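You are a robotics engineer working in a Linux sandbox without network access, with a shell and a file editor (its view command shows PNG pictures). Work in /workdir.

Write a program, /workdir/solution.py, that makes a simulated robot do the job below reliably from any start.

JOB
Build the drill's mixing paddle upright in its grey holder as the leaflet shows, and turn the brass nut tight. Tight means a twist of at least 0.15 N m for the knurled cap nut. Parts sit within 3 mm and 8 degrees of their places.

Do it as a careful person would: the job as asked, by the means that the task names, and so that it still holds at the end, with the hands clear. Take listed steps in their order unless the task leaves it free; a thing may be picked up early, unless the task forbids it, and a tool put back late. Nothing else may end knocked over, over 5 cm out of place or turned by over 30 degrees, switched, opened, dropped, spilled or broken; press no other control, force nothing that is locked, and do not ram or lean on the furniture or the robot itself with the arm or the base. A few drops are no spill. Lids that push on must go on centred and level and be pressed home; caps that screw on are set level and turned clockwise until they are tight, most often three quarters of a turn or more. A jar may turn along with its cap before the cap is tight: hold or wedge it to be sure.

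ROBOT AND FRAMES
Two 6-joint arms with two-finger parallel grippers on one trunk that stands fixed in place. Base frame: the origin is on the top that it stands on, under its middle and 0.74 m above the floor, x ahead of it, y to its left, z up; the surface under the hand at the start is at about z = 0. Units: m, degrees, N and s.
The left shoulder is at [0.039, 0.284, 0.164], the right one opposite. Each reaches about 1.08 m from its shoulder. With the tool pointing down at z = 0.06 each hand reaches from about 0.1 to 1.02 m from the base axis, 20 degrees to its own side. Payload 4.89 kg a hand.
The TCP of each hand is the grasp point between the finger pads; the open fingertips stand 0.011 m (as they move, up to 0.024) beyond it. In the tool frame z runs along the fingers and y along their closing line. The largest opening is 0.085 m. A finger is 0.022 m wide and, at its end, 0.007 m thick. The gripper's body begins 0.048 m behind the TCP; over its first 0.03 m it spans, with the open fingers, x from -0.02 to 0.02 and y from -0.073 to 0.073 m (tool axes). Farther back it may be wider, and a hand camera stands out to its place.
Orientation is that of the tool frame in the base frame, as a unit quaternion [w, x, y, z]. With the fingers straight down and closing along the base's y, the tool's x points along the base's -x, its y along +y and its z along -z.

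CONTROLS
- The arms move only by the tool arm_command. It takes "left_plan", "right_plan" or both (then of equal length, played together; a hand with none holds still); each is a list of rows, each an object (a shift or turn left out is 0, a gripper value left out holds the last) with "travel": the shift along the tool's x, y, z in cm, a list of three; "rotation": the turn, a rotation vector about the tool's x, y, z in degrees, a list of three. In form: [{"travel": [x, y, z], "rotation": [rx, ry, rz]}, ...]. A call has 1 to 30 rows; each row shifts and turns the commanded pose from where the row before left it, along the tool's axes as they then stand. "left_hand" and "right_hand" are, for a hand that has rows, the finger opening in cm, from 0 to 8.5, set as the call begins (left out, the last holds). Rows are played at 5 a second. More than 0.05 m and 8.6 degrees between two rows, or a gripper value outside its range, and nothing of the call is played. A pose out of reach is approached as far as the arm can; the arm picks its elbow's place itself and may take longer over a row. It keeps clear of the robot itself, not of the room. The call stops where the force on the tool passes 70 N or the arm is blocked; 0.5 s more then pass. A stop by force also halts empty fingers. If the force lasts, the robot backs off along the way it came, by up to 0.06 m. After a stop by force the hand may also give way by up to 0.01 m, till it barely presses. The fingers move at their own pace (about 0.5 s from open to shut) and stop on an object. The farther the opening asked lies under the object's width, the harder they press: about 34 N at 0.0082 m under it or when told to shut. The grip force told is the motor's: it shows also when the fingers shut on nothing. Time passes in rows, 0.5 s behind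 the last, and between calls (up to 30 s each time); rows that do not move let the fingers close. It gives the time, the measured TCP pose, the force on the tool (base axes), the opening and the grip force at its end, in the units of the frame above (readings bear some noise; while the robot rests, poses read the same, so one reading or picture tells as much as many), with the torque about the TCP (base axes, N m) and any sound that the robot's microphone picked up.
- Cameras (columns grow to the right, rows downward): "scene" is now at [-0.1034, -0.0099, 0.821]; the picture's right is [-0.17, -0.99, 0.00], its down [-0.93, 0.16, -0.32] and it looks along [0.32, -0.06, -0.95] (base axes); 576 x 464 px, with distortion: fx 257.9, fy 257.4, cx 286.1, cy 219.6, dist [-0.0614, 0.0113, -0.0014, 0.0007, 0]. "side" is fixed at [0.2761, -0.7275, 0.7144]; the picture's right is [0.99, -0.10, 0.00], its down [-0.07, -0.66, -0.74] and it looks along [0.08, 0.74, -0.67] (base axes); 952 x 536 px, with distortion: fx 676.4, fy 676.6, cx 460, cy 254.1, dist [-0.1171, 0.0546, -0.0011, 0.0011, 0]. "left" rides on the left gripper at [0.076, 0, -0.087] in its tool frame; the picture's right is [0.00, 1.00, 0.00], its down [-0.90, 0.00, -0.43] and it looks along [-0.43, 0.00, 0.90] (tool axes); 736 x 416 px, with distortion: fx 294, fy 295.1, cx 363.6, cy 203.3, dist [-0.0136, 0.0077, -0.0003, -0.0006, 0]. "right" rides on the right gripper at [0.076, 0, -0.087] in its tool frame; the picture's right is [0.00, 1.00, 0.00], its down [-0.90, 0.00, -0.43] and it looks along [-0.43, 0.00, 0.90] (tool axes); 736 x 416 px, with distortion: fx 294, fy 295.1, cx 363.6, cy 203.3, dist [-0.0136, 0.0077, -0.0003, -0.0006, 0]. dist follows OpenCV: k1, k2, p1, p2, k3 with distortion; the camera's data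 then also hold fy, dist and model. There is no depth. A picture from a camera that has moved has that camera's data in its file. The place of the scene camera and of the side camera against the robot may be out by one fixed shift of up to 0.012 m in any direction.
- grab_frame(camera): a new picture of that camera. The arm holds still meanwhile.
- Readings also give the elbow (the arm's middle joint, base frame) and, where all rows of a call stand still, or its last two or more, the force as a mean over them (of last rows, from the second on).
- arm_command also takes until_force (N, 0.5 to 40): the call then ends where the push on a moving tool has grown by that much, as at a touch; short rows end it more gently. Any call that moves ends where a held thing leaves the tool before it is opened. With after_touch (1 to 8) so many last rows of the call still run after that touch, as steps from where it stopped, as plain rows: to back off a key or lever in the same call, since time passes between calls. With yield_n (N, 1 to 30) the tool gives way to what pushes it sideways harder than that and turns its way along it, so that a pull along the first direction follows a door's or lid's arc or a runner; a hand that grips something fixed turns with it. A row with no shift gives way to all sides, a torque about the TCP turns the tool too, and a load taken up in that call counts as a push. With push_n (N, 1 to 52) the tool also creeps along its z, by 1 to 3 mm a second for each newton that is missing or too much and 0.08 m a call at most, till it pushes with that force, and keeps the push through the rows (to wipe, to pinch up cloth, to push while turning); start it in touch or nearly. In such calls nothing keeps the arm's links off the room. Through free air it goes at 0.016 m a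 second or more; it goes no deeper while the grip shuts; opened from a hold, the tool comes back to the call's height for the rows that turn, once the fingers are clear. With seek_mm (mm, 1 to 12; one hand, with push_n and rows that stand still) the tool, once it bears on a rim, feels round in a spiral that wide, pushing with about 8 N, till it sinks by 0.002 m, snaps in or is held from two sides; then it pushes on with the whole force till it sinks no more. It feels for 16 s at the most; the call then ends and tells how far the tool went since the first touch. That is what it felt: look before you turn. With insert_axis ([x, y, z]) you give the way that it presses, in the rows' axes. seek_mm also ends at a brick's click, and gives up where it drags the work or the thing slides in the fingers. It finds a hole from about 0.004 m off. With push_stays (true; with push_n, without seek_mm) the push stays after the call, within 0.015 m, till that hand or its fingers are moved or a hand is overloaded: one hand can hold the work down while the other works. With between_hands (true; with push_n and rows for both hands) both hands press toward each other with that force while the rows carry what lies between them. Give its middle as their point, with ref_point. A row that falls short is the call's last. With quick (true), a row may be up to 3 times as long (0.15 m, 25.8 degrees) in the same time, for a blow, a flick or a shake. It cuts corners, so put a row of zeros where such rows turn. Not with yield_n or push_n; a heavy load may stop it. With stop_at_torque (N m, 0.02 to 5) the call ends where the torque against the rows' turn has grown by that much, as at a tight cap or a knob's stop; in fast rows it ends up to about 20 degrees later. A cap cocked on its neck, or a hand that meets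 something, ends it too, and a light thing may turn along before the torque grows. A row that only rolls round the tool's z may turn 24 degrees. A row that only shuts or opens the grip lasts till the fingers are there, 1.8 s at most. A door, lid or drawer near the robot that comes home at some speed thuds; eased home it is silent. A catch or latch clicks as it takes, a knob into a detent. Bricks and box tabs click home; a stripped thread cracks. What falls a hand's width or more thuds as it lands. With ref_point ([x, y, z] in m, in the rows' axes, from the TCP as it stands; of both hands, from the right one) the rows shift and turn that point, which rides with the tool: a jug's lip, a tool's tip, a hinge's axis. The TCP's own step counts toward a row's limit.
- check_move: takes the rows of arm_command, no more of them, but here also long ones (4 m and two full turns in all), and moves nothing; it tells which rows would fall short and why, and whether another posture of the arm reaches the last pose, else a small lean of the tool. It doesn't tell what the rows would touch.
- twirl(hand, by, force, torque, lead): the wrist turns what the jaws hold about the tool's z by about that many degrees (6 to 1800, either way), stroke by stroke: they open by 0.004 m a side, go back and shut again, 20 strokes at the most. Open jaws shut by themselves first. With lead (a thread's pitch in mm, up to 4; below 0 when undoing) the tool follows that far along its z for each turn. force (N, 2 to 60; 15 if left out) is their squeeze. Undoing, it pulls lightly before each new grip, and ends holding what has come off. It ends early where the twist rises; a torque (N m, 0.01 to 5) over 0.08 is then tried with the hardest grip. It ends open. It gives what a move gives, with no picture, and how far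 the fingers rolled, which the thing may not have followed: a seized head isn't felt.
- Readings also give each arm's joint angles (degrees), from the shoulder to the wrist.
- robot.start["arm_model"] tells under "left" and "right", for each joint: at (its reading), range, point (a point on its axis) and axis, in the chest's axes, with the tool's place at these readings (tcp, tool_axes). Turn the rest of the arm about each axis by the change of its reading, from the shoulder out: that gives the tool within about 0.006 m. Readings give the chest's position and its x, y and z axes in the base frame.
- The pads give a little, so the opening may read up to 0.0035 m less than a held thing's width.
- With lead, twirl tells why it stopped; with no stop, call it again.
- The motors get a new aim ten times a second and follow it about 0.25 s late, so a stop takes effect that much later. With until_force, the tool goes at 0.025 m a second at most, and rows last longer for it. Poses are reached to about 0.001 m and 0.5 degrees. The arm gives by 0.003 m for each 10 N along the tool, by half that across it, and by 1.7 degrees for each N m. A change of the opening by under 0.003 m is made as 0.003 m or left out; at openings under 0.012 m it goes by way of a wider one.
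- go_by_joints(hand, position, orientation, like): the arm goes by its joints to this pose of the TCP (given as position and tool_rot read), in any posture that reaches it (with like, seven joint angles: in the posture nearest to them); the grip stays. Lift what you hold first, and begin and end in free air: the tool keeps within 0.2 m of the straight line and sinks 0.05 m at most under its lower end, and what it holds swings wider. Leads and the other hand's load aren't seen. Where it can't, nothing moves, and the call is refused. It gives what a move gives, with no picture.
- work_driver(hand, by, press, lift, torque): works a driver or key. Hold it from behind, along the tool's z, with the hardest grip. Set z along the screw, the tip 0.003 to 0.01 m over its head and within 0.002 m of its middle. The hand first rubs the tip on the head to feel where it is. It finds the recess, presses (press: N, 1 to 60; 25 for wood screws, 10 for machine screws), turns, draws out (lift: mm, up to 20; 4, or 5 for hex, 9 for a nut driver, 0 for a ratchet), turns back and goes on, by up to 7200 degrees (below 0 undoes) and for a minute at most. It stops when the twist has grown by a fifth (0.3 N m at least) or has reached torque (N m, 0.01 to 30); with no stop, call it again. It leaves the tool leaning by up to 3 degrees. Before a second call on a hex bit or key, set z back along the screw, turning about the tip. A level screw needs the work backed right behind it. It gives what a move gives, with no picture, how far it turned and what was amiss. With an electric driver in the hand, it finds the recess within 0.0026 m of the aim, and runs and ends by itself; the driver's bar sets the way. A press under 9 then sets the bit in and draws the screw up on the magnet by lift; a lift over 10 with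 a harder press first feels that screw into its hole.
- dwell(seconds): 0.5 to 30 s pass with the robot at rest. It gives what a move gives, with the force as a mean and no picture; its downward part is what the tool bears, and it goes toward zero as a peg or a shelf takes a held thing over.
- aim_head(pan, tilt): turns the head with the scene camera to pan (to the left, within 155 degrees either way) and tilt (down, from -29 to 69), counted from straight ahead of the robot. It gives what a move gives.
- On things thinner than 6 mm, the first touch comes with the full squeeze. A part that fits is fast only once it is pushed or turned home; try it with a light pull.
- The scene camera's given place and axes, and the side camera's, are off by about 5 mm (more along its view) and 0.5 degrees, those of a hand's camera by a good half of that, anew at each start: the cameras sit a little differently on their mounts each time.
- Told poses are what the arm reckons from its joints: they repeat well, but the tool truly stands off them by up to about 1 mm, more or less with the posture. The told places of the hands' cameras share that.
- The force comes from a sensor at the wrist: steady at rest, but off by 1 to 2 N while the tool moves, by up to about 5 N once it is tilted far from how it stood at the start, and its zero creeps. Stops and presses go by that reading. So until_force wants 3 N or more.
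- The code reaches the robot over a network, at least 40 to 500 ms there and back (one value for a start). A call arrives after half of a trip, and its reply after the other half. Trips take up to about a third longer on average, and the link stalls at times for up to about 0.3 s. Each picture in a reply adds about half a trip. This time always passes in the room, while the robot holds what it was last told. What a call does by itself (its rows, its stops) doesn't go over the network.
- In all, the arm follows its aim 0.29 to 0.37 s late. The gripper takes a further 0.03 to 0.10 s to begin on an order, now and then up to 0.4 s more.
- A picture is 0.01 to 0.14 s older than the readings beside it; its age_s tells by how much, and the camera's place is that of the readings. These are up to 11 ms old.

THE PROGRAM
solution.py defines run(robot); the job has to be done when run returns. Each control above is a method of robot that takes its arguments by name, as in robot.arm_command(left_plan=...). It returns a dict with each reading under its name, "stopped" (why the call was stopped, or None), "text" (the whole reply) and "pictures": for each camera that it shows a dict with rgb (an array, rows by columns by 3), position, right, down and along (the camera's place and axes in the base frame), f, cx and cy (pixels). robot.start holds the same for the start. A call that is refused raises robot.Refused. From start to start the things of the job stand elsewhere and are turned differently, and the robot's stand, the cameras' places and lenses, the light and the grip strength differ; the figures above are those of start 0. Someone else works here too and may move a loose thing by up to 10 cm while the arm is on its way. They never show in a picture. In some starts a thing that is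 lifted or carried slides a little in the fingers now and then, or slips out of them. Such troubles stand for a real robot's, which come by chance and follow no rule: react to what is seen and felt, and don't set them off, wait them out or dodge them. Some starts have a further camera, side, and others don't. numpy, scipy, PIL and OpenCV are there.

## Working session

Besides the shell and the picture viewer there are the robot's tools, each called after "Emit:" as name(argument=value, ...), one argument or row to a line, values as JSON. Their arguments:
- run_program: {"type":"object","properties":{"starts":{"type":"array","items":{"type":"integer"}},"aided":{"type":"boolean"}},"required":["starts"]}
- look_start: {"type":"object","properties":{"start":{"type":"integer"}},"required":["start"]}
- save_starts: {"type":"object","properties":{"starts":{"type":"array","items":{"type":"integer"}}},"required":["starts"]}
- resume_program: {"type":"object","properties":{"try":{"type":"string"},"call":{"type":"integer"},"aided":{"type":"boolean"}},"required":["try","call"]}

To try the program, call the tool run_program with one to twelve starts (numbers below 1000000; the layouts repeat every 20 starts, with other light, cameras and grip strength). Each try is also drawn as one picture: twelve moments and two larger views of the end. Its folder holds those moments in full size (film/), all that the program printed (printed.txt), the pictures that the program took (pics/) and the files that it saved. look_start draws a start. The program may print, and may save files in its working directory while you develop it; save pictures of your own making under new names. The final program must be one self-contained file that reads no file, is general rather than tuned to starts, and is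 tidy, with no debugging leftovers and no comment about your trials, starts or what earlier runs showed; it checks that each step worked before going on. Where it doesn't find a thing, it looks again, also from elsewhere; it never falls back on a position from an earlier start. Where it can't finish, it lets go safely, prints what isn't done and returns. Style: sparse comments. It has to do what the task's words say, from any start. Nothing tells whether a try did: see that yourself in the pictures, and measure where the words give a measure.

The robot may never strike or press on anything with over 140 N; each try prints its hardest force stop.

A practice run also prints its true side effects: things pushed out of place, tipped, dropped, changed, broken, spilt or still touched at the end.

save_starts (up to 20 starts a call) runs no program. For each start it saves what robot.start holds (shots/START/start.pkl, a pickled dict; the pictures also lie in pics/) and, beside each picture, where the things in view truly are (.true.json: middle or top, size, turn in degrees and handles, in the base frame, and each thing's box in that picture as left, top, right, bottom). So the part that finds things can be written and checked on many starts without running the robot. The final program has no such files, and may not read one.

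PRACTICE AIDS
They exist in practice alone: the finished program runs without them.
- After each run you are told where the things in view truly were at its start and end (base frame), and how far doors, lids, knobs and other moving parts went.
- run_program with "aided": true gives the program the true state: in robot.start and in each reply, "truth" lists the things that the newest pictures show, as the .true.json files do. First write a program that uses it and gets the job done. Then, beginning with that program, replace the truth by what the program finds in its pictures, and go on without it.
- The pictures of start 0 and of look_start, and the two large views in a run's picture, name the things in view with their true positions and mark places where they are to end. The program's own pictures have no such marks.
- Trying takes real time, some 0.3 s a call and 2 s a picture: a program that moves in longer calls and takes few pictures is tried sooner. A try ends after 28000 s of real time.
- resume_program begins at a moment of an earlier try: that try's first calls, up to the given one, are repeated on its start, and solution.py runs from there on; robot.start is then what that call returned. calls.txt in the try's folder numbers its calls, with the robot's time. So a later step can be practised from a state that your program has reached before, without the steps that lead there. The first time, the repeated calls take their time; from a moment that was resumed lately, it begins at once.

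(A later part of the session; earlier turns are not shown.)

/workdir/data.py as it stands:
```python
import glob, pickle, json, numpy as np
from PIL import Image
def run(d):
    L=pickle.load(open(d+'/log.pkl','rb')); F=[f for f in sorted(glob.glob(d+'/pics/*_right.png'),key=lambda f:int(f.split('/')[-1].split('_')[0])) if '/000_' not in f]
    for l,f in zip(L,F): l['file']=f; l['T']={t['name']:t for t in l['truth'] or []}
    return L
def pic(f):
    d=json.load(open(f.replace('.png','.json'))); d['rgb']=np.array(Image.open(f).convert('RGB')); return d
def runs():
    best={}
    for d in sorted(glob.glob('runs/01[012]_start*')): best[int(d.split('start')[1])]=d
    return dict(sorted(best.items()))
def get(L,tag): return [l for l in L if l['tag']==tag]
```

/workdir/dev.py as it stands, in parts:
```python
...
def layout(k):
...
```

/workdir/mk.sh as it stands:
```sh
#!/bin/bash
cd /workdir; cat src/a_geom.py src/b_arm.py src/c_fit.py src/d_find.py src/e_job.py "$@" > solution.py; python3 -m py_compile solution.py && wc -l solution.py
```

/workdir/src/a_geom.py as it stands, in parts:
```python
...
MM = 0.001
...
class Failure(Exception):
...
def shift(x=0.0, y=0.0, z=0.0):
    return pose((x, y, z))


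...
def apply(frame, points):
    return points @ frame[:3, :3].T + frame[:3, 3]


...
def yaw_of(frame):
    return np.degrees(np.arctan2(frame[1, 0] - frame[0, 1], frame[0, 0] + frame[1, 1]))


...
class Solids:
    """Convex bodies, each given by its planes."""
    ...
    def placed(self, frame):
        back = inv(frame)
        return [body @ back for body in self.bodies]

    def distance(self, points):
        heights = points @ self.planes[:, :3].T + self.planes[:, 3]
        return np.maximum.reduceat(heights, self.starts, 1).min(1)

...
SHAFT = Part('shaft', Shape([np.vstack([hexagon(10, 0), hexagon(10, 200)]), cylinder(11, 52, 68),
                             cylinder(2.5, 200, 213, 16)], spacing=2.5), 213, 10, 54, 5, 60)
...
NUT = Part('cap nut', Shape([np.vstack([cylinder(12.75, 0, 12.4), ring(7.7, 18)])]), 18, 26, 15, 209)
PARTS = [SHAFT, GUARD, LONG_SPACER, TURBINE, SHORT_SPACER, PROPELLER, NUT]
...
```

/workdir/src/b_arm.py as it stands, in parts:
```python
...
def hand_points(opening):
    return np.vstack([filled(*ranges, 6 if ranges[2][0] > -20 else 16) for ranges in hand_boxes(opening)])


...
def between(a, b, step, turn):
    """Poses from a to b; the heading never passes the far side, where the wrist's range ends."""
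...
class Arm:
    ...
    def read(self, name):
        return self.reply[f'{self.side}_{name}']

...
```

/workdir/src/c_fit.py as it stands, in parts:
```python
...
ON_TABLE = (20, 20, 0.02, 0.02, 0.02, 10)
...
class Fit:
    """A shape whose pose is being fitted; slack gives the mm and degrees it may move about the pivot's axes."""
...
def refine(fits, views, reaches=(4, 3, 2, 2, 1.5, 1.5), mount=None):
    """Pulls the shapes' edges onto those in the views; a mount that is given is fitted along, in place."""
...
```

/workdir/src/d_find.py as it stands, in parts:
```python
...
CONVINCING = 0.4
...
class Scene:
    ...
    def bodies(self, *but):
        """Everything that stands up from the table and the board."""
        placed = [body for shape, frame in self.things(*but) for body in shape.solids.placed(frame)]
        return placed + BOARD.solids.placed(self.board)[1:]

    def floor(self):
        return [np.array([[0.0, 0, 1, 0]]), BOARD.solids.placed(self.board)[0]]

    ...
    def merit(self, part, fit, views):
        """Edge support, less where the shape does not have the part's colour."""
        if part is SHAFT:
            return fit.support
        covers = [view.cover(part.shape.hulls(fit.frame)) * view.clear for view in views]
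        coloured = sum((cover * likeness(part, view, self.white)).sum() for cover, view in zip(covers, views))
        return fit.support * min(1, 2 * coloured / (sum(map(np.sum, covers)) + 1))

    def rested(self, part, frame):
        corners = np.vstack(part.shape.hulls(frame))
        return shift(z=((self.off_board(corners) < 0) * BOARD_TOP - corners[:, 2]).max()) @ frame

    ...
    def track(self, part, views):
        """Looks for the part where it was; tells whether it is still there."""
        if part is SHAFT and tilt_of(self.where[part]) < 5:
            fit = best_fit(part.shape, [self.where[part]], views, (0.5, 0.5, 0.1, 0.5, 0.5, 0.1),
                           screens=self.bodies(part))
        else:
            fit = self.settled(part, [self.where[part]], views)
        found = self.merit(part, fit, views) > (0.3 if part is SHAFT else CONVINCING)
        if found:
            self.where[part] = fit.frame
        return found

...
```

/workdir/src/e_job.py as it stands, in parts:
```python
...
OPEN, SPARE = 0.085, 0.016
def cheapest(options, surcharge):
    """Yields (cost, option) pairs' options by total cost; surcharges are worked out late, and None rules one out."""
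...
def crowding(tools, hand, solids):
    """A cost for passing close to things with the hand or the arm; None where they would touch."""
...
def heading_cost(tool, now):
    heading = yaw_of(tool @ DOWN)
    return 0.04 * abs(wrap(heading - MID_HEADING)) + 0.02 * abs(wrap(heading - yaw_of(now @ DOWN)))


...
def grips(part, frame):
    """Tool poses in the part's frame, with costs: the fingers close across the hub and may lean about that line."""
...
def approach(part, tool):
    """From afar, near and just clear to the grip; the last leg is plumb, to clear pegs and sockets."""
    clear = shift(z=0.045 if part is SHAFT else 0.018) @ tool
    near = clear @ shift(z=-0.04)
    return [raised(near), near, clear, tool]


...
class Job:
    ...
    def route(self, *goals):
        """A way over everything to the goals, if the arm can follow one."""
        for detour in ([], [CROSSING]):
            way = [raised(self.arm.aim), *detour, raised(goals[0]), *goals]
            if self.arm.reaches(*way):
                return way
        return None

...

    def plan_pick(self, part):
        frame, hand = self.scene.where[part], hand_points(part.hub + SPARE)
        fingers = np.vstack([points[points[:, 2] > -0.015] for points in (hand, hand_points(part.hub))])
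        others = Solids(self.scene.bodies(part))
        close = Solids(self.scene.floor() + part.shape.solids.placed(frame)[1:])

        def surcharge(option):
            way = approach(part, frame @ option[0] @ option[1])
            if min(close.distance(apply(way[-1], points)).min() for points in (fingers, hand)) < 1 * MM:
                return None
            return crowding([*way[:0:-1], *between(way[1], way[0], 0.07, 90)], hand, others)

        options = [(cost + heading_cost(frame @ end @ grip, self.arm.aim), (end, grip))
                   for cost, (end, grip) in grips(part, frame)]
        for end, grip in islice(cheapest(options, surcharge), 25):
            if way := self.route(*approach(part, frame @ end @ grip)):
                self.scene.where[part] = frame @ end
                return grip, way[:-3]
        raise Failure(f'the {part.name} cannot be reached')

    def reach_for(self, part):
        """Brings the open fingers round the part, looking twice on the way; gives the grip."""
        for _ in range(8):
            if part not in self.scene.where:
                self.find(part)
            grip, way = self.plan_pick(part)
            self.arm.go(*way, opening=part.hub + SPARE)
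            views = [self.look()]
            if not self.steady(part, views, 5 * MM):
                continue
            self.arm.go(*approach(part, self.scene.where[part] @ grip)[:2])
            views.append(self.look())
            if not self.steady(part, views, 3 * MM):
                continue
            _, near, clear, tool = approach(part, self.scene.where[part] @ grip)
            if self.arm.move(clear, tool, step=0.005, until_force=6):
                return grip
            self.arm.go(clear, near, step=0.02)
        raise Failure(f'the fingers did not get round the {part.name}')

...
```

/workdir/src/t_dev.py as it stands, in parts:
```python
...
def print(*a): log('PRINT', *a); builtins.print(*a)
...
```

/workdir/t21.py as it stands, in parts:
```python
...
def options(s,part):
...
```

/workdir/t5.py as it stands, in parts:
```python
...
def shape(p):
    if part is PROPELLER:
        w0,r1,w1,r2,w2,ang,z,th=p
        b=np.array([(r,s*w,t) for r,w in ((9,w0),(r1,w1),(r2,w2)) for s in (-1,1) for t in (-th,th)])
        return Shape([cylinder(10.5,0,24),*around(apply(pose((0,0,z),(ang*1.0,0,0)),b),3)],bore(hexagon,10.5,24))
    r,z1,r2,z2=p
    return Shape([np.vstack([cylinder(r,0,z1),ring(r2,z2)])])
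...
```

```bash
cd /workdir && python3 - <<'E'
from dev import *
for k in range(20):
    s=layout(k); print('%2d'%k,'H %4.0f %4.0f %4.0f'%(*s.holder[:2,3]*1000,yaw_of(s.holder)),' | '.join('%4.0f %4.0f'%tuple(s.where[p][:2,3]*1000) for p in PARTS), 'L %4.0f %4.0f %3.0f'%(*s.leaflet[:2,3]*1000,yaw_of(s.leaflet)))
E
sed -n '1,/^for k/p' t21.py | head -n -1 > t23.py; cat >> t23.py <<'E'
import sys
k=int(sys.argv[1]); s=layout(k)
for p in PARTS[:-1]: s.where[p]=s.holder@shift(z=p.seat)
print('holder',s.holder[:2,3])
for x in np.arange(0.27,0.0,-0.03):
    row=[]
    for y in np.arange(0.06,-0.29,-0.03):
        f=s.rested(NUT,shift(x,y))
        if Solids(s.bodies(NUT)).distance(np.array([[x,y,0.01]]))[0]<0.02: row.append('  #'); continue
        s.where[NUT]=f; o=options(s,NUT); row.append('  X' if 'NONE' in o else o[-3:])
    print('%.2f'%x,' '.join(row),flush=True)
E
(python3 t23.py 5 > /tmp/m5.txt & python3 t23.py 0 > /tmp/m0.txt; wait); cat /tmp/m5.txt /tmp/m0.txt
```

```text
 0 H  207 -211 -161  225  -30 |  220  171 |  230   45 |   84  160 |  129   15 |  137   65 |  153  -56 L  349   29   0
 1 H  200 -211  135  225  -30 |  197  194 |  230   45 |   75  177 |  166  -32 |  134   67 |  102  -63 L  318   87   1
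 2 H  147 -213   17  225  -30 |  210  150 |  260   17 |   79  264 |  145  -15 |  104   80 |  128  -94 L  356   51   6
 3 H  195 -188  -91  225  -30 |  249  231 |  230   45 |  109  276 |  162  -22 |  104   80 |   79 -106 L  362  100  -7
 4 H  179 -195  -72  225  -30 |  203  212 |  230   45 |   41  177 |  105   15 |  178   83 |  171    2 L  362   72 -12
 5 H  145 -183   19  225  -30 |  254  143 |  248   20 |   66  270 |  111 -102 |  132   67 |   93   17 L  363   78  -7
 6 H  158 -178 -132  225  -30 |  253  221 |  256   19 |   58  154 |  167  -21 |  191   64 |  113  -79 L  346   43   0
 7 H  198  -61  150  225   70 |  249  225 |  306  117 |  193  331 |  165  145 |  104  180 |  168  101 L  350  192   0
 8 H  190 -189  100  225  -30 |  210  268 |  230   45 |   57  154 |  167  -13 |  104   80 |  140   23 L  358   31  -5
 9 H  141 -137   42  225   20 |  211  257 |  230   95 |   61  275 |  159   -9 |  149  127 |  166   40 L  316  112  -1
10 H  194 -179 -106  225  -30 |  243  146 |  230   45 |  101  243 |  165   45 |  104   80 |  143   -9 L  343   64   6
11 H  190 -183 -101  225  -30 |  238  202 |  234   17 |   58  183 |  163   -7 |  124   89 |   81 -156 L  358   39  -3
12 H  208 -154 -117  225  -30 |  236  173 |  223   18 |   98  198 |  123 -148 |  104   80 |  103   19 L  360   35  11
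13 H  161 -178   -9  225  -30 |  165  178 |  243   12 |   54  257 |  165   45 |  104   80 |  155  -24 L  314   50   2
14 H  224 -190  -28  225  -30 |  240  139 |  264   17 |   74  169 |  158   -5 |   95   80 |  151  -58 L  363   36  -4
15 H  224 -261  167  225  -80 |  260  154 |  315  -36 |  122  215 |  167  -25 |  107   13 |   86 -174 L  362  -34   5
16 H  167 -164   10  225  -30 |  221  223 |  230   45 |   90  224 |   80 -136 |  104   80 |  149  -31 L  315   89   1
17 H  214 -171   58  225  -30 |  247  236 |  299   15 |   67  260 |  165   45 |  104   80 |  152  -26 L  336   24   3
18 H  215 -172  -12  225  -30 |  226  217 |  242    7 |   78  178 |   71 -137 |  104   80 |  176   -2 L  358   20  12
19 H  175 -217  153  225  -30 |  241  233 |  230   45 |  213  108 |  107   18 |  112   78 |   89  -55 L  353   43  -4
holder [ 0.14 -0.18]
0.27   0   2   1   5   9  14   6   6   6   3   6   7
0.24   #   #   #   #   #  10   8  10  10   9  15  14
0.21   5   8   #   #   #  11  19  32   #   #  35  23
0.18   #   #   5  10   2  15   #   #   #   #   X  33
0.15   #   #   4   3   2  15   #   #   #   #   #  61
0.12   9  13  14  15  15  15  36   #   #   #   #   X
0.09  13  17  22  22  20  14  26   #   #   #   X   X
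0.06  15   #   #   #  26  15   5   #  39  37  39  43
0.03   #   #   #   #   #   8   3  10  17  24  30  29
0.00   #   #   #   #   #   7   0   6  13  14  20  27
holder [ 0.21 -0.21]
0.27   0   2   1   5   5  10   8  21   #   #   #  24
0.24   #   #   #   #   #  12  16   #   #   #   #  50
0.21   5   8   #   #   #   8  15   #   #   #   #   #
0.18   #   #   6   9   2   8  11  28   #   #   #   #
0.15   #   #   4   3   2   8   3  14   #   #   #   X
0.12   9  13  14  15   9   8   2   9  19  62  46  57
0.09  13  17  22  22  17   8   0   9  16  23  30  36
0.06  15   #   #   #  18  12   1   6  13  16  20  27
0.03   #   #   #   #   #   8   0   6  13  15  20  27
0.00   #   #   #   #   #   7   0   6  13  14  20  27
```

```bash
cd /workdir && python3 - <<'E'
p='src/d_find.py'; s=open(p).read()
old='''        found = self.merit(part, fit, views) > (0.3 if part is SHAFT else CONVINCING)
'''
new='''        refine([latest := Fit(part.shape, fit.frame, ON_TABLE, screens=fit.screens)], views[-1:], (1.5,))
        found = self.merit(part, latest, views[-1:]) > (0.3 if part is SHAFT else CONVINCING)
'''
assert old in s; s=s.replace(old,new); open(p,'w').write(s)
p='src/e_job.py'; s=open(p).read()
old=s[s.index("    def plan_pick(self, part):"):s.index("    def reach_for(self, part):")]
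new='''    def free_grips(self, part, frame, bodies):
        """The grips that keep clear of the bodies, the handiest first."""
        hand, others = hand_points(part.hub + SPARE), Solids(bodies)
        fingers = np.vstack([points[points[:, 2] > -0.015] for points in (hand, hand_points(part.hub))])
        close = Solids(self.scene.floor() + part.shape.solids.placed(frame)[1:])

        def surcharge(option):
            way = approach(part, frame @ option[0] @ option[1])
            if min(close.distance(apply(way[-1], points)).min() for points in (fingers, hand)) < 1 * MM:
                return None
            return crowding([*way[:0:-1], *between(way[1], way[0], 0.07, 90)], hand, others)

        return cheapest([(cost + heading_cost(frame @ end @ grip, self.arm.aim), (end, grip))
                         for cost, (end, grip) in grips(part, frame)], surcharge)

    def plan_pick(self, part):
        frame = self.scene.where[part]
        for end, grip in islice(self.free_grips(part, frame, self.scene.bodies(part)), 25):
            if way := self.route(*approach(part, frame @ end @ grip)):
                self.scene.where[part] = frame @ end
                return grip, way[:-3]
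        raise Failure(f'the {part.name} cannot be reached')

'''
s=s.replace(old,new); open(p,'w').write(s)
E
./mk.sh src/t_dev.py
```

```text
1228 solution.py
```

Emit:
run_program(
  starts=[5,6,7,8,9,10,11,12],
  aided=true,
)

```text
start 5: the program ran to its end; ended at 485 s after 242 calls; force stops 0; side effects: none; picture: runs/015_start5/film.png
truly, at the start (base frame, m): paddle holder middle [0.145, -0.183, 0.019], turned 19.0 degrees; paddle shaft middle [0.225, -0.03, 0.114], turned -90.0 degrees; splash guard middle [0.254, 0.143, 0.019], turned 93.0 degrees; long spacer middle [0.248, 0.02, 0.031], turned -54.0 degrees; six-blade turbine middle [0.066, 0.27, 0.012], turned 133.0 degrees; short spacer middle [0.111, -0.102, 0.01], turned 163.0 degrees; three-blade propeller middle [0.131, 0.07, 0.02], turned 100.0 degrees; knurled cap nut middle [0.093, 0.017, 0.017], turned -18.0 degrees; paddle leaflet middle [0.459, 0.066, 0.133], turned -97.0 degrees
truly, at the end (base frame, m): paddle holder middle [0.145, -0.183, 0.019], turned 19.0 degrees; paddle shaft middle [0.145, -0.182, 0.111], turned -100.0 degrees; splash guard middle [0.145, -0.182, 0.084], turned 94.0 degrees; long spacer middle [0.145, -0.183, 0.118], turned -67.0 degrees; six-blade turbine middle [0.145, -0.183, 0.152], turned 139.0 degrees; short spacer middle [0.146, -0.183, 0.174], turned -54.0 degrees; three-blade propeller middle [0.143, -0.18, 0.196], turned 140.0 degrees; knurled cap nut middle [0.145, -0.182, 0.218], turned -93.0 degrees; paddle parts board middle [0.17, 0.075, 0.02], turned -90.0 degrees; paddle leaflet middle [0.459, 0.066, 0.133], turned -97.0 degrees
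propeller: the fingers missed the propeller; trying again
The paddle is built and its nut is tight.

start 6: the program ran to its end; ended at 454 s after 214 calls; force stops 0; side effects: none; picture: runs/015_start6/film.png
truly, at the start (base frame, m): paddle holder middle [0.158, -0.178, 0.019], turned -132.0 degrees; paddle shaft middle [0.225, -0.03, 0.114], turned -90.0 degrees; splash guard middle [0.253, 0.221, 0.018], turned 59.0 degrees; long spacer middle [0.256, 0.019, 0.031], turned 38.0 degrees; six-blade turbine middle [0.058, 0.154, 0.018], turned -159.0 degrees; short spacer middle [0.167, -0.021, 0.018], turned 113.0 degrees; three-blade propeller middle [0.19, 0.061, 0.02], turned -108.0 degrees; knurled cap nut middle [0.113, -0.079, 0.009], turned -130.0 degrees; paddle leaflet middle [0.442, 0.043, 0.133], turned -90.0 degrees
truly, at the end (base frame, m): paddle holder middle [0.158, -0.178, 0.019], turned -132.0 degrees; paddle shaft middle [0.158, -0.178, 0.111], turned -71.0 degrees; splash guard middle [0.158, -0.178, 0.084], turned 68.0 degrees; long spacer middle [0.157, -0.178, 0.118], turned 31.0 degrees; six-blade turbine middle [0.157, -0.178, 0.152], turned -132.0 degrees; short spacer middle [0.157, -0.178, 0.174], turned 134.0 degrees; three-blade propeller middle [0.155, -0.181, 0.196], turned -131.0 degrees; knurled cap nut middle [0.158, -0.178, 0.218], turned 5.0 degrees; paddle parts board middle [0.17, 0.075, 0.02], turned -90.0 degrees; paddle leaflet middle [0.442, 0.043, 0.133], turned -90.0 degrees
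The paddle is built and its nut is tight.

start 7: the program ran to its end; ended at 498 s after 218 calls; force stops 0; side effects: none; picture: runs/015_start7/film.png
truly, at the start (base frame, m): paddle holder middle [0.198, -0.061, 0.019], turned 150.0 degrees; paddle shaft middle [0.225, 0.07, 0.114], turned -90.0 degrees; splash guard middle [0.249, 0.225, 0.019], turned 101.0 degrees; long spacer middle [0.306, 0.117, 0.023], turned 136.0 degrees; six-blade turbine middle [0.193, 0.331, 0.017], turned -155.0 degrees; short spacer middle [0.165, 0.145, 0.018], turned -90.0 degrees; three-blade propeller middle [0.105, 0.177, 0.02], turned -70.0 degrees; knurled cap nut middle [0.168, 0.101, 0.017], turned -58.0 degrees; paddle leaflet middle [0.446, 0.192, 0.133], turned -90.0 degrees; paddle parts board middle [0.17, 0.175, 0.02], turned -90.0 degrees
truly, at the end (base frame, m): paddle holder middle [0.198, -0.061, 0.019], turned 150.0 degrees; paddle shaft middle [0.198, -0.061, 0.111], turned -88.0 degrees; splash guard middle [0.198, -0.061, 0.084], turned 97.0 degrees; long spacer middle [0.198, -0.061, 0.118], turned 127.0 degrees; six-blade turbine middle [0.198, -0.061, 0.152], turned 150.0 degrees; short spacer middle [0.198, -0.061, 0.174], turned -104.0 degrees; three-blade propeller middle [0.198, -0.065, 0.196], turned -89.0 degrees; knurled cap nut middle [0.198, -0.061, 0.218], turned -114.0 degrees; paddle parts board middle [0.17, 0.175, 0.02], turned -90.0 degrees; paddle leaflet middle [0.446, 0.192, 0.133], turned -90.0 degrees
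The paddle is built and its nut is tight.

start 8: the program ran to its end; ended at 168 s after 120 calls; force stops 0; side effects: none; picture: runs/015_start8/film.png
truly, at the start (base frame, m): paddle holder middle [0.19, -0.189, 0.019], turned 100.0 degrees; paddle shaft middle [0.225, -0.03, 0.114], turned -90.0 degrees; splash guard middle [0.21, 0.268, 0.011], turned 2.0 degrees; long spacer middle [0.23, 0.045, 0.031], turned -90.0 degrees; six-blade turbine middle [0.057, 0.154, 0.017], turned 161.0 degrees; short spacer middle [0.167, -0.013, 0.018], turned -91.0 degrees; three-blade propeller middle [0.105, 0.077, 0.02], turned -70.0 degrees; knurled cap nut middle [0.14, 0.023, 0.017], turned 5.0 degrees; paddle leaflet middle [0.454, 0.023, 0.133], turned -95.0 degrees
truly, at the end (base frame, m): paddle holder middle [0.19, -0.189, 0.019], turned 100.0 degrees; paddle shaft middle [0.24, -0.206, 0.106], turned 9.0 degrees; splash guard middle [0.21, 0.268, 0.011], turned 2.0 degrees; long spacer middle [0.23, 0.045, 0.031], turned -90.0 degrees; six-blade turbine middle [0.057, 0.154, 0.017], turned 161.0 degrees; short spacer middle [0.167, -0.013, 0.018], turned -91.0 degrees; three-blade propeller middle [0.105, 0.077, 0.02], turned -70.0 degrees; knurled cap nut middle [0.14, 0.023, 0.017], turned 5.0 degrees; paddle parts board middle [0.17, 0.075, 0.02], turned -90.0 degrees; paddle leaflet middle [0.454, 0.023, 0.133], turned -95.0 degrees
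shaft: it is not in the fingers as it was taken; trying again
shaft: the shaft was not found; trying again
shaft: the shaft cannot be reached; trying again
shaft: the shaft cannot be reached; trying again
Stopped: the shaft cannot be reached. Not done: shaft, splash guard, long spacer, turbine, short spacer, propeller, cap nut, tightening the nut

start 9: the program ran to its end; ended at 559 s after 257 calls; force stops 0; side effects: none; picture: runs/015_start9/film.png
truly, at the start (base frame, m): paddle holder middle [0.141, -0.137, 0.019], turned 42.0 degrees; paddle shaft middle [0.225, 0.02, 0.114], turned -90.0 degrees; splash guard middle [0.211, 0.257, 0.019], turned 15.0 degrees; long spacer middle [0.23, 0.095, 0.031], turned -90.0 degrees; six-blade turbine middle [0.061, 0.275, 0.017], turned 171.0 degrees; short spacer middle [0.159, -0.009, 0.018], turned 131.0 degrees; three-blade propeller middle [0.148, 0.124, 0.02], turned -105.0 degrees; knurled cap nut middle [0.166, 0.04, 0.017], turned -164.0 degrees; paddle leaflet middle [0.412, 0.11, 0.133], turned -91.0 degrees; paddle parts board middle [0.17, 0.125, 0.02], turned -90.0 degrees
truly, at the end (base frame, m): paddle holder middle [0.141, -0.137, 0.019], turned 42.0 degrees; paddle shaft middle [0.141, -0.138, 0.111], turned -76.0 degrees; splash guard middle [0.142, -0.138, 0.084], turned 12.0 degrees; long spacer middle [0.141, -0.137, 0.118], turned -88.0 degrees; six-blade turbine middle [0.141, -0.138, 0.152], turned 162.0 degrees; short spacer middle [0.142, -0.138, 0.174], turned 126.0 degrees; three-blade propeller middle [0.142, -0.141, 0.196], turned -77.0 degrees; knurled cap nut middle [0.141, -0.138, 0.218], turned 23.0 degrees; paddle parts board middle [0.17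, 0.125, 0.02], turned -90.0 degrees; paddle leaflet middle [0.412, 0.11, 0.133], turned -91.0 degrees
cap nut: the right arm was held up: stopped in row 6 (right hand): the held thing left the tool; the commanded pose is now the measured one; trying again
The paddle is built and its nut is tight.

start 10: the program ran to its end; ended at 478 s after 220 calls; force stops 0; side effects: none; picture: runs/015_start10/film.png
truly, at the start (base frame, m): paddle holder middle [0.194, -0.179, 0.019], turned -106.0 degrees; paddle shaft middle [0.225, -0.03, 0.114], turned -90.0 degrees; splash guard middle [0.243, 0.146, 0.019], turned -11.0 degrees; long spacer middle [0.23, 0.045, 0.031], turned -90.0 degrees; six-blade turbine middle [0.101, 0.243, 0.012], turned -126.0 degrees; short spacer middle [0.165, 0.045, 0.018], turned -90.0 degrees; three-blade propeller middle [0.105, 0.077, 0.02], turned -70.0 degrees; knurled cap nut middle [0.143, -0.009, 0.017], turned 70.0 degrees; paddle leaflet middle [0.439, 0.074, 0.133], turned -84.0 degrees
truly, at the end (base frame, m): paddle holder middle [0.194, -0.179, 0.019], turned -106.0 degrees; paddle shaft middle [0.194, -0.179, 0.111], turned -104.0 degrees; splash guard middle [0.194, -0.179, 0.084], turned -14.0 degrees; long spacer middle [0.194, -0.179, 0.118], turned -90.0 degrees; six-blade turbine middle [0.194, -0.179, 0.152], turned -106.0 degrees; short spacer middle [0.194, -0.179, 0.174], turned -87.0 degrees; three-blade propeller middle [0.193, -0.182, 0.196], turned -104.0 degrees; knurled cap nut middle [0.194, -0.179, 0.218], turned 77.0 degrees; paddle parts board middle [0.17, 0.075, 0.02], turned -90.0 degrees; paddle leaflet middle [0.439, 0.074, 0.133], turned -84.0 degrees
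The paddle is built and its nut is tight.

start 11: the program ran to its end; ended at 392 s after 282 calls; force stops 0; side effects: none; picture: runs/015_start11/film.png
truly, at the start (base frame, m): paddle holder middle [0.19, -0.183, 0.019], turned -101.0 degrees; paddle shaft middle [0.225, -0.03, 0.114], turned -90.0 degrees; splash guard middle [0.238, 0.202, 0.019], turned -123.0 degrees; long spacer middle [0.234, 0.017, 0.031], turned -178.0 degrees; six-blade turbine middle [0.058, 0.183, 0.018], turned -175.0 degrees; short spacer middle [0.163, -0.007, 0.018], turned -138.0 degrees; three-blade propeller middle [0.121, 0.088, 0.02], turned -153.0 degrees; knurled cap nut middle [0.081, -0.156, 0.009], turned -43.0 degrees; paddle leaflet middle [0.454, 0.034, 0.133], turned -93.0 degrees
truly, at the end (base frame, m): paddle holder middle [0.19, -0.183, 0.019], turned -101.0 degrees; paddle shaft middle [0.19, -0.183, 0.111], turned -101.0 degrees; splash guard middle [0.19, -0.182, 0.084], turned -113.0 degrees; long spacer middle [0.19, -0.183, 0.118], turned 152.0 degrees; six-blade turbine middle [0.058, 0.183, 0.018], turned -175.0 degrees; short spacer middle [0.163, -0.007, 0.018], turned -138.0 degrees; three-blade propeller middle [0.121, 0.088, 0.02], turned -153.0 degrees; knurled cap nut middle [0.081, -0.156, 0.009], turned -43.0 degrees; paddle parts board middle [0.17, 0.075, 0.02], turned -90.0 degrees
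turbine: the fingers did not get round the turbine; trying again
turbine: the fingers did not get round the turbine; trying again
turbine: the fingers did not get round the turbine; trying again
turbine: the fingers did not get round the turbine; trying again
Stopped: the fingers did not get round the turbine. Not done: turbine, short spacer, propeller, cap nut, tightening the nut

start 12: the program ran to its end; ended at 450 s after 218 calls; force stops 0; side effects: none; picture: runs/015_start12/film.png
truly, at the start (base frame, m): paddle holder middle [0.208, -0.154, 0.019], turned -117.0 degrees; paddle shaft middle [0.225, -0.03, 0.114], turned -90.0 degrees; splash guard middle [0.236, 0.173, 0.019], turned -120.0 degrees; long spacer middle [0.223, 0.018, 0.031], turned 85.0 degrees; six-blade turbine middle [0.098, 0.198, 0.02], turned 93.0 degrees; short spacer middle [0.123, -0.148, 0.01], turned -6.0 degrees; three-blade propeller middle [0.105, 0.077, 0.02], turned -70.0 degrees; knurled cap nut middle [0.103, 0.019, 0.017], turned 26.0 degrees; paddle leaflet middle [0.455, 0.053, 0.133], turned -79.0 degrees
truly, at the end (base frame, m): paddle holder middle [0.208, -0.154, 0.019], turned -117.0 degrees; paddle shaft middle [0.208, -0.154, 0.111], turned -116.0 degrees; splash guard middle [0.207, -0.154, 0.084], turned -118.0 degrees; long spacer middle [0.207, -0.154, 0.118], turned 32.0 degrees; six-blade turbine middle [0.208, -0.154, 0.152], turned 63.0 degrees; short spacer middle [0.207, -0.154, 0.174], turned 72.0 degrees; three-blade propeller middle [0.206, -0.157, 0.196], turned -116.0 degrees; knurled cap nut middle [0.208, -0.154, 0.218], turned 59.0 degrees; paddle leaflet middle [0.455, 0.053, 0.133], turned -79.0 degrees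; paddle parts board middle [0.17, 0.075, 0.02], turned -90.0 degrees
The paddle is built and its nut is tight.
```

```bash
cd /workdir && sed -n '14,48p' runs/015_start8/log.txt | cut -c1-230; echo ======; grep -n -A16 '== turbine' runs/015_start11/log.txt | head -34 | cut -c1-200
```

```text
   #20 t31  {'right_hand': 8.5} [ 240.1 -120.6  280. ] tilt 0.2 yaw 179.9 F [-0.6, 0.6, 0.4] M [-0.09, -0.07, 0.01] op 0.0852 
   #21 look 5
search splash guard  True c [210.  270.1  11. ] yaw 0.6 tilt 0.0 | true c [210. 268.  11.] yaw 2.0 tilt 0
search turbine  True c [ 57.6 154.7  19.5] yaw 41.0 tilt 13.0 | true c [ 57. 154.  17.] yaw 161.0 tilt 13
search propeller  True c [104.   80.6  20. ] yaw 50.1 tilt 0.0 | true c [105.  77.  20.] yaw -70.0 tilt 0
search cap nut  True c [139.9  24.3  17. ] yaw -0.1 tilt 0.0 | true c [140.  23.  17.] yaw 5.0 tilt 0
search long spacer  True c [230.2  45.9  30.5] yaw -6.2 tilt 0.0 | true c [230.  45.  31.] yaw -90.0 tilt 0
search short spacer  True c [166.8 -11.7  18. ] yaw 1.6 tilt 0.0 | true c [167. -13.  18.] yaw -91.0 tilt 0
plan_pick == shaft lean 0 z 182.5
   #23 t39  {'right_hand': 2.6} [225.2 -28.2 300.1] tilt 0.1 yaw 60.0 F [-0.3, -1.1, 0.2] M [0.16, -0.04, 0.0] op 0.0261 
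   #24 look 6
track shaft True c [225.2 -29.3 114.5] yaw 90.0 tilt 0.4 | true c [225. -30. 114.] yaw -90.0 tilt 0
   #25 t40   [225.2 -30.  275.3] tilt 0.4 yaw 60.0 F [-0.3, -0.2, -0.2] M [0.03, -0.04, 0.02] op 0.0261 
   #26 look 7
track shaft True c [225.2 -29.4 114.5] yaw 90.0 tilt 0.5 | true c [225. -30. 114.] yaw -90.0 tilt 0
   #27 t45  {'until_force': 6} [225.3 -29.9 191.3] tilt 0.4 yaw 60.0 F [0.1, -0.4, 0.1] M [0.06, 0.02, 0.02] op 0.0261 
   #28 t46  {'right_hand': 0} [225.4 -29.9 191.5] tilt 0.4 yaw 60.0 F [0.1, -0.8, 0.9] M [0.09, 0.01, 0.02] op 0.0099 
   #29 t48   [225.3 -29.5 236.3] tilt 0.5 yaw 60.0 F [-0.4, -0.7, -0.4] M [0.11, -0.05, 0.0] op 0.0057 
   #30 t49   [224.9 -29.8 300.3] tilt 0.4 yaw 60.0 F [0.4, -0.8, -2.4] M [0.12, 0.08, -0.01] op 0.0057 
   #33 t51   [ 215.2 -121.9  266.3] tilt 0.1 yaw 69.8 F [0.1, -0.5, -1.8] M [0.07, 0.02, 0.0] op 0.0057 
   #34 look 8
  held support 0.66 slid shift [ 0.7 -0.1 40. ] turn [0.3 0.5 0. ]
check_grip FAILED it is not in the fingers as it was taken
PRINT shaft: it is not in the fingers as it was taken; trying again
   #35 t53   [ 215.1 -121.6  300.3] tilt 0.1 yaw 69.6 F [0.3, -0.3, -3.0] M [0.05, 0.04, 0.0] op 0.0057 
   #37 t54   [ 172.9 -234.   275.6] tilt 0.1 yaw 69.7 F [-0.6, -0.3, -1.6] M [0.04, -0.08, 0.02] op 0.0057 
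   #38 look 9
fit_built shaft False | true c [ 173. -236.  154.] yaw -80.0 tilt 0
   #40 t58   [ 238.1 -204.7  275.9] tilt 0.2 yaw 159.6 F [-1.1, -0.2, -2.0] M [0.02, -0.17, 0.0] op 0.0057 
   #41 look 10
fit_built shaft False | true c [ 240. -206.  154.] yaw 9.0 tilt 0
   #43 t65  {'right_hand': 8.5} [201.3 -83.8 336.7] tilt 0.2 yaw -72.2 F [-0.4, -0.5, -0.3] M [0.08, -0.06, 0.0] op 0.0852 
   #44 t66  {'right_hand': 8.5} [200.4 -79.5 338.2] tilt 0.3 yaw -80.0 F [-0.4, -0.6, -0.2] M [0.08, -0.05, 0.0] op 0.0852 
   #45 look 11
   #47 t70  {'right_hand': 8.5} [ 169.5 -170.1  299.6] tilt 0.4 yaw -0.1 F [0.6, 0.3, 0.5] M [-0.04, 0.09, 0.0] op 0.0852 
======
112:plan_pick == turbine lean 8 z 39.8
113-   #95 t155  {'right_hand': 3.7000000000000006} [ 48.1 189.1 299.2] tilt 8.6 yaw 44.8 F [0.5, 0.5, -0.2] M [-0.07, 0.05, -0.03] op 0.0376 
114-   #96 look 21
115-track turbine True c [ 58.1 183.8  13.7] yaw 5.7 tilt 12.4 | true c [ 58. 183.  18.] yaw -175.0 tilt 13
116:plan_pick == turbine lean 8 z 39.8
117-   #98 t158  {'right_hand': 3.7000000000000006} [ 48.8 186.3 299.4] tilt 7.4 yaw 45.2 F [-0.1, 1.0, -0.5] M [-0.15, -0.02, -0.02] op 0.0376 
118-   #99 look 22
119-track turbine True c [ 58.7 184.5   9.9] yaw 5.5 tilt 12.6 | true c [ 58. 183.  18.] yaw -175.0 tilt 13
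120-   #100 t161   [ 50.4 186.6  94.4] tilt 7.2 yaw 45.1 F [-0.3, 0.1, -0.4] M [-0.02, -0.05, 0.0] op 0.0376 
121-   #101 look 23
122-track turbine True c [ 57.2 182.5  18.5] yaw 5.0 tilt 12.9 | true c [ 58. 183.  18.] yaw -175.0 tilt 13
123:plan_pick == turbine lean 8 z 39.8
124-   #103 t164  {'right_hand': 3.7000000000000006} [ 47.2 187.8 299.8] tilt 9.6 yaw 44.5 F [-0.2, 0.6, -0.3] M [-0.08, -0.06, -0.02] op 0.0376 
125-   #104 look 24
126-track turbine True c [ 58.3 183.8  13.4] yaw 6.1 tilt 12.5 | true c [ 58. 183.  18.] yaw -175.0 tilt 13
127:plan_pick == turbine lean 8 z 39.8
128-   #106 t167  {'right_hand': 3.7000000000000006} [ 48.9 186.4 299.7] tilt 7.4 yaw 45.8 F [-0.2, 1.0, -0.5] M [-0.17, -0.03, -0.02] op 0.0376 
129-   #107 look 25
130-track turbine True c [ 59.4 184.8   8.4] yaw 5.9 tilt 13.0 | true c [ 58. 183.  18.] yaw -175.0 tilt 13
131:plan_pick == turbine lean 16 z 40.6
132-   #109 t170  {'right_hand': 3.7000000000000006} [ 57.7 188.  299.6] tilt 3.9 yaw 25.7 F [-0.3, 1.0, -0.2] M [-0.15, -0.06, -0.01] op 0.0376 
133-   #110 look 26
134-track turbine True c [ 59.4 183.7   8.1] yaw 5.7 tilt 13.3 | true c [ 58. 183.  18.] yaw -175.0 tilt 13
135-   #111 t173   [ 57.3 187.5  94. ] tilt 4.9 yaw 25.6 F [0.2, 0.5, 0.1] M [-0.07, 0.02, -0.02] op 0.0376 
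136-   #112 look 27
137-track turbine True c [ 57.3 182.7  18.3] yaw 5.1 tilt 12.4 | true c [ 58. 183.  18.] yaw -175.0 tilt 13
138:plan_pick == turbine lean 8 z 39.8
139-   #114 t177  {'right_hand': 3.7000000000000006} [ 48.9 186.7 299.6] tilt 6.6 yaw 24.9 F [0.3, 0.6, -0.4] M [-0.1, 0.02, -0.02] op 0.0376 
140-   #115 look 28
141-track turbine True c [ 58.5 183.5  13.4] yaw 5.3 tilt 12.1 | true c [ 58. 183.  18.] yaw -175.0 tilt 13
142:plan_pick == turbine lean 8 z 39.8
143-   #117 t180  {'right_hand': 3.7000000000000006} [ 50.3 186.3 299.5] tilt 6.2 yaw 34.8 F [-0.4, 0.6, -0.7] M [-0.11, -0.07, -0.02] op 0.0376 
144-   #118 look 29
145-track turbine True c [ 59.1 184.2  10.5] yaw 5.8 tilt 12.9 | true c [ 58. 183.  18.] yaw -175.0 tilt 13
```

View /workdir/runs/015_start8/film.png

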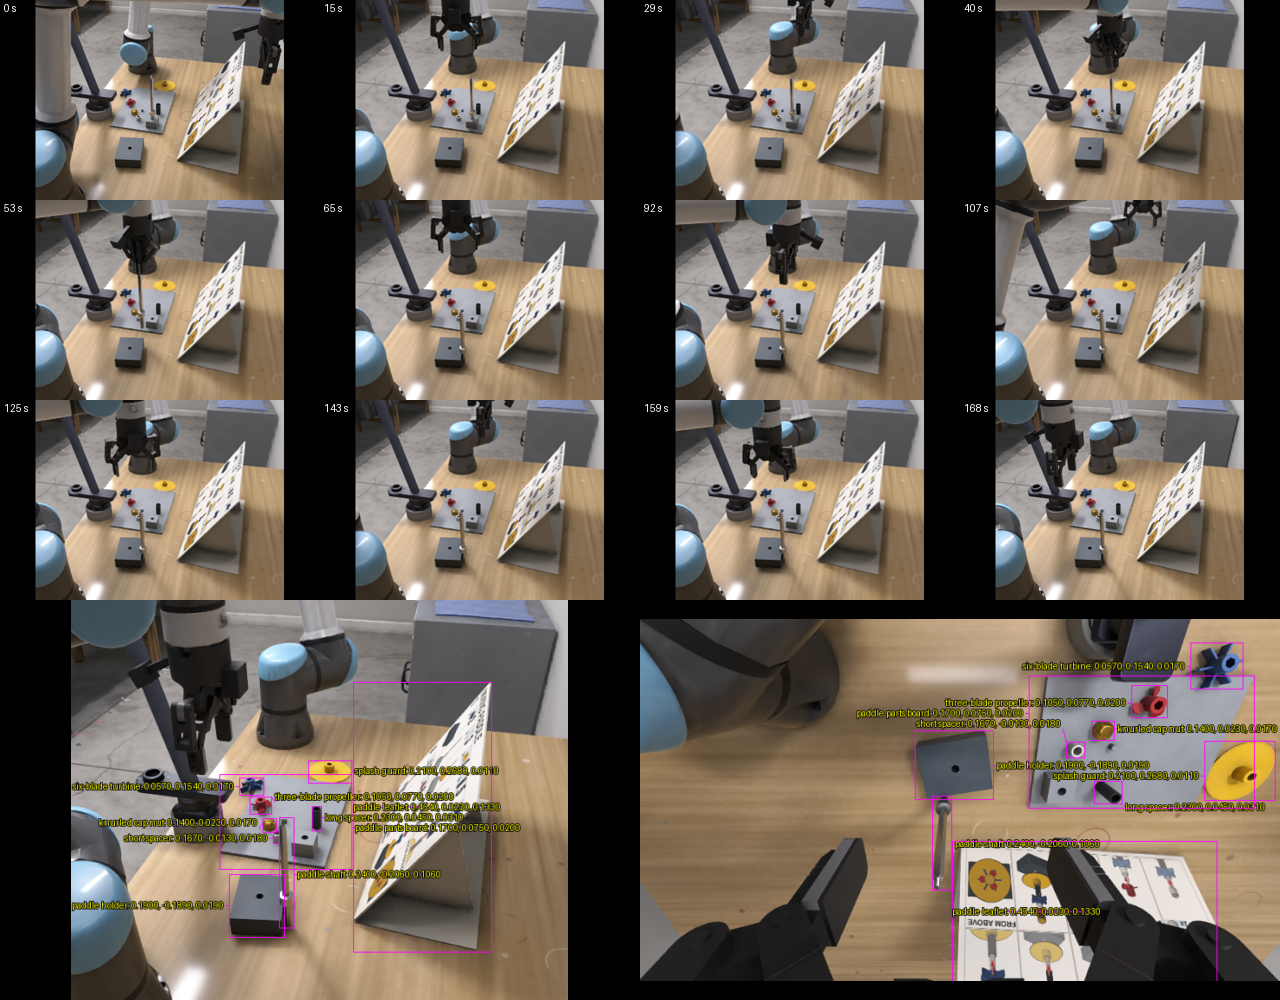

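```bash
cd /workdir && grep -B9 -A22 'PRINT cap nut' runs/015_start9/log.txt | cut -c1-210; echo =====; grep -B14 -A1 'PRINT propeller' runs/015_start5/log.txt | cut -c1-200; grep -h 'slid' runs/01[45]_*/log.txt | awk '{print}' | cut -c1-100
```

```text
track cap nut True c [166.1  40.6  17. ] yaw 0.0 tilt 0.0 | true c [166.  40.  17.] yaw -164.0 tilt 0
   #169 t264   [165.9  40.   92.6] tilt 0.2 yaw 140.0 F [-0.1, 0.1, -0.1] M [-0.02, -0.01, 0.01] op 0.042 
   #170 look 37
track cap nut True c [166.   40.7  17. ] yaw 1.3 tilt 0.0 | true c [166.  40.  17.] yaw -164.0 tilt 0
   #171 t268  {'until_force': 6} [166.4  40.1  34.5] tilt 0.2 yaw 141.5 F [0.1, 0.3, 0.5] M [-0.03, 0.02, 0.01] op 0.042 
   #172 t270  {'right_hand': 0} [166.3  40.   34.4] tilt 0.2 yaw 141.5 F [-0.1, 0.3, 0.2] M [-0.05, 0.01, 0.0] op 0.026 
   #173 t271   [165.9  39.7  52.5] tilt 0.2 yaw 141.5 F [-0.2, 0.1, -0.5] M [-0.01, -0.02, -0.02] op 0.026 
   #174 t274   [165.8  40.  300.3] tilt 0.2 yaw 141.5 F [-0.2, 0.0, -0.6] M [-0.01, -0.02, -0.02] op 0.026 
   #177 t276   [173.4  -3.7 299.9] tilt 0.1 yaw 108.6 F [-0.4, 0.4, 0.0] M [-0.06, -0.03, -0.01] op 0.0 heard: thud stopped in row 6 (right hand): the held thing left the tool; the commanded pose is now the mea
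PRINT cap nut: the right arm was held up: stopped in row 6 (right hand): the held thing left the tool; the commanded pose is now the measured one; trying again
   #178 t277   [173.5  -3.7 300. ] tilt 0.1 yaw 108.6 F [-0.1, 0.4, 0.2] M [-0.05, 0.01, -0.01] op 0.0 
   #180 t280   [ 157.7 -184.4  275.6] tilt 0.1 yaw 108.6 F [-0.3, 0.8, 0.3] M [-0.12, -0.03, 0.01] op 0.0 
   #181 look 38
fit_built cap nut False | true c [170.  13.  17.] yaw 137.0 tilt 0
   #183 t285   [ 188.9 -121.2  275. ] tilt 0.2 yaw -161.4 F [0.2, 0.0, 0.4] M [-0.01, 0.03, 0.01] op 0.0 
   #184 look 39
fit_built cap nut False | true c [170.  13.  17.] yaw 137.0 tilt 0
   #186 t292  {'right_hand': 8.5} [198.5 -86.8 332.3] tilt 0.2 yaw -32.3 F [0.5, -0.5, -0.3] M [0.06, 0.06, -0.02] op 0.0848 
   #187 t295  {'right_hand': 8.5} [200.2 -80.  338.7] tilt 0.2 yaw -80.0 F [0.6, -0.3, 0.5] M [0.04, 0.08, -0.01] op 0.0848 
   #188 look 40
   #190 t299  {'right_hand': 8.5} [ 169.8 -169.8  300.3] tilt 0.4 yaw 0.1 F [-0.3, 0.0, 0.2] M [0.0, -0.03, 0.0] op 0.0848 
   #191 look 41
   #193 t303  {'right_hand': 8.5} [170.1 170.5 329.6] tilt 0.5 yaw 0.1 F [-0.4, 0.3, 0.6] M [-0.04, -0.08, 0.0] op 0.0848 
   #194 look 42
   #196 t307  {'right_hand': 8.5} [200.8 170.4 279.8] tilt 0.1 yaw 89.8 F [-0.5, 0.2, -0.1] M [-0.03, -0.06, 0.01] op 0.0848 
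   #197 look 43
   #199 t312  {'right_hand': 8.5} [240.2 100.4 329.8] tilt 0.4 yaw 179.8 F [-0.2, 0.2, -0.3] M [-0.05, -0.02, 0.0] op 0.0848 
   #200 look 44
   #202 t315  {'right_hand': 8.5} [ 240.1 -120.   280.2] tilt 0.3 yaw 179.8 F [-0.3, 0.2, 0.4] M [-0.03, -0.03, 0.01] op 0.0848 
   #203 look 45
search cap nut  True c [170.5  13.1  17. ] yaw -1.6 tilt 0.0 | true c [170.  13.  17.] yaw 137.0 tilt 0
plan_pick == cap nut lean 0 z 26.5
=====
   #140 look 30
fit_built short spacer c [ 145.3 -182.2  174.7] yaw 139.7 tilt 0.1 | true c [ 145. -183.  174.] yaw -56.0 tilt 0
track_holder True [ 145.8 -181.6    0. ] tilt 0.0 yaw 19.4 | [0.145, -0.183, 0.019]
plan_pick == propeller lean 0 z 38.5
   #142 t204  {'right_hand': 3.7000000000000006} [132.6  67.1 300.3] tilt 0.6 yaw 50.6 F [0.1, 0.1, -0.3] M [-0.03, 0.01, -0.02] op 0.0367 
   #143 look 31
track propeller True c [132.1  67.4  20. ] yaw 100.2 tilt 0.0 | true c [131.  70.  20.] yaw 100.0 tilt 0
   #144 t206   [132.2  67.6 105.4] tilt 0.2 yaw 50.2 F [-0.1, -0.1, 0.1] M [-0.02, 0.01, -0.01] op 0.0367 
   #145 look 32
track propeller True c [132.3  67.4  20. ] yaw 100.2 tilt 0.0 | true c [131.  70.  20.] yaw 100.0 tilt 0
   #146 t209  {'until_force': 6} [132.2  67.7  48. ] tilt 0.3 yaw 50.1 F [0.3, 0.0, -0.1] M [-0.01, 0.05, -0.01] op 0.0367 
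   #147 t211  {'right_hand': 0} [132.2  67.7  48. ] tilt 0.3 yaw 50.1 F [0.5, 0.1, 0.1] M [-0.03, 0.08, 0.0] op 0.0 
   #148 t212  {'right_hand': 3.7000000000000006} [132.2  67.6  47.9] tilt 0.3 yaw 50.1 F [0.2, 0.1, 0.1] M [-0.02, 0.03, 0.0] op 0.0367 
   #149 t216   [132.2  66.8 299.7] tilt 0.3 yaw 50.2 F [0.0, 0.0, -0.5] M [-0.01, 0.0, -0.03] op 0.0367 
PRINT propeller: the fingers missed the propeller; trying again
   #150 t216   [132.1  66.8 300.1] tilt 0.3 yaw 50.1 F [0.0, -0.2, -0.1] M [0.03, 0.0, -0.02] op 0.0367 
  held support 0.63 slid shift [ 1.5  0.1 -0.5] turn [ 0.6 -0.2  0. ]
  held support 0.65 slid shift [-0.2 -0.2 -0.6] turn [-1.1  4.1  0. ]
  held support 0.67 slid shift [ 0.6 -0.1  0.2] turn [ 4.4 -4.4 -0. ]
  held support 0.59 slid shift [0.1 0.3 1.3] turn [ 1.3 -1.4 -0. ]
  held support 0.60 slid shift [ 1.9 -0.3 -1.7] turn [ 0.5 -1.8 -0. ]
  held support 0.56 slid shift [ 0.5 -0.  -1.5] turn [-1.1 -0.3  0. ]
  held support 0.53 slid shift [-1.9  0.3  2. ] turn [-0.4  0.1 -0. ]
  held support 0.66 slid shift [ 1.6 -0.5 -3.4] turn [-0.   0.8  0.6]
  held support 0.60 slid shift [-3.2  0.4  3.3] turn [-1.9  1.1 -0. ]
  held support 0.57 slid shift [-1.8 -0.3  2.5] turn [-0.7 -1.2 -0. ]
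  held support 0.60 slid shift [-1.2 -0.   2.1] turn [-0.8  0.4 -0. ]
  held support 0.49 slid shift [-2.6 -0.1  2.9] turn [-0.9  0.   0. ]
  held support 0.62 slid shift [-0.2 -0.3 -1. ] turn [ 0.   6.4 -0. ]
  held support 0.64 slid shift [ 0.3 -0.5  7.2] turn [ 0.8 -0.7 -0. ]
  held support 0.64 slid shift [ 0.3 -0.5 -4.3] turn [0.5 1.9 8.5]
  held support 0.56 slid shift [-1.2 -0.5  1.9] turn [ 0.8 -1.5  0. ]
  held support 0.55 slid shift [-1.6  0.4  2.6] turn [ 1.  -0.5 -0. ]
  held support 0.66 slid shift [ 0.7 -0.1 40. ] turn [0.3 0.5 0. ]
  held support 0.64 slid shift [-0.7  0.2 29.6] turn [ 0.2  0.5 -0. ]
  held support 0.68 slid shift [0.8 0.3 6.5] turn [ 0.7 -0.2  0. ]
  held support 0.68 slid shift [ 0.7  0.2 -2.3] turn [ 0.4 -2.3 -3.9]
  held support 0.62 slid shift [-1.5  0.1  2.1] turn [ 1.  -0.8  0. ]
  held support 0.61 slid shift [ 1.2  0.2 -1.4] turn [0.3 1.8 0. ]
```

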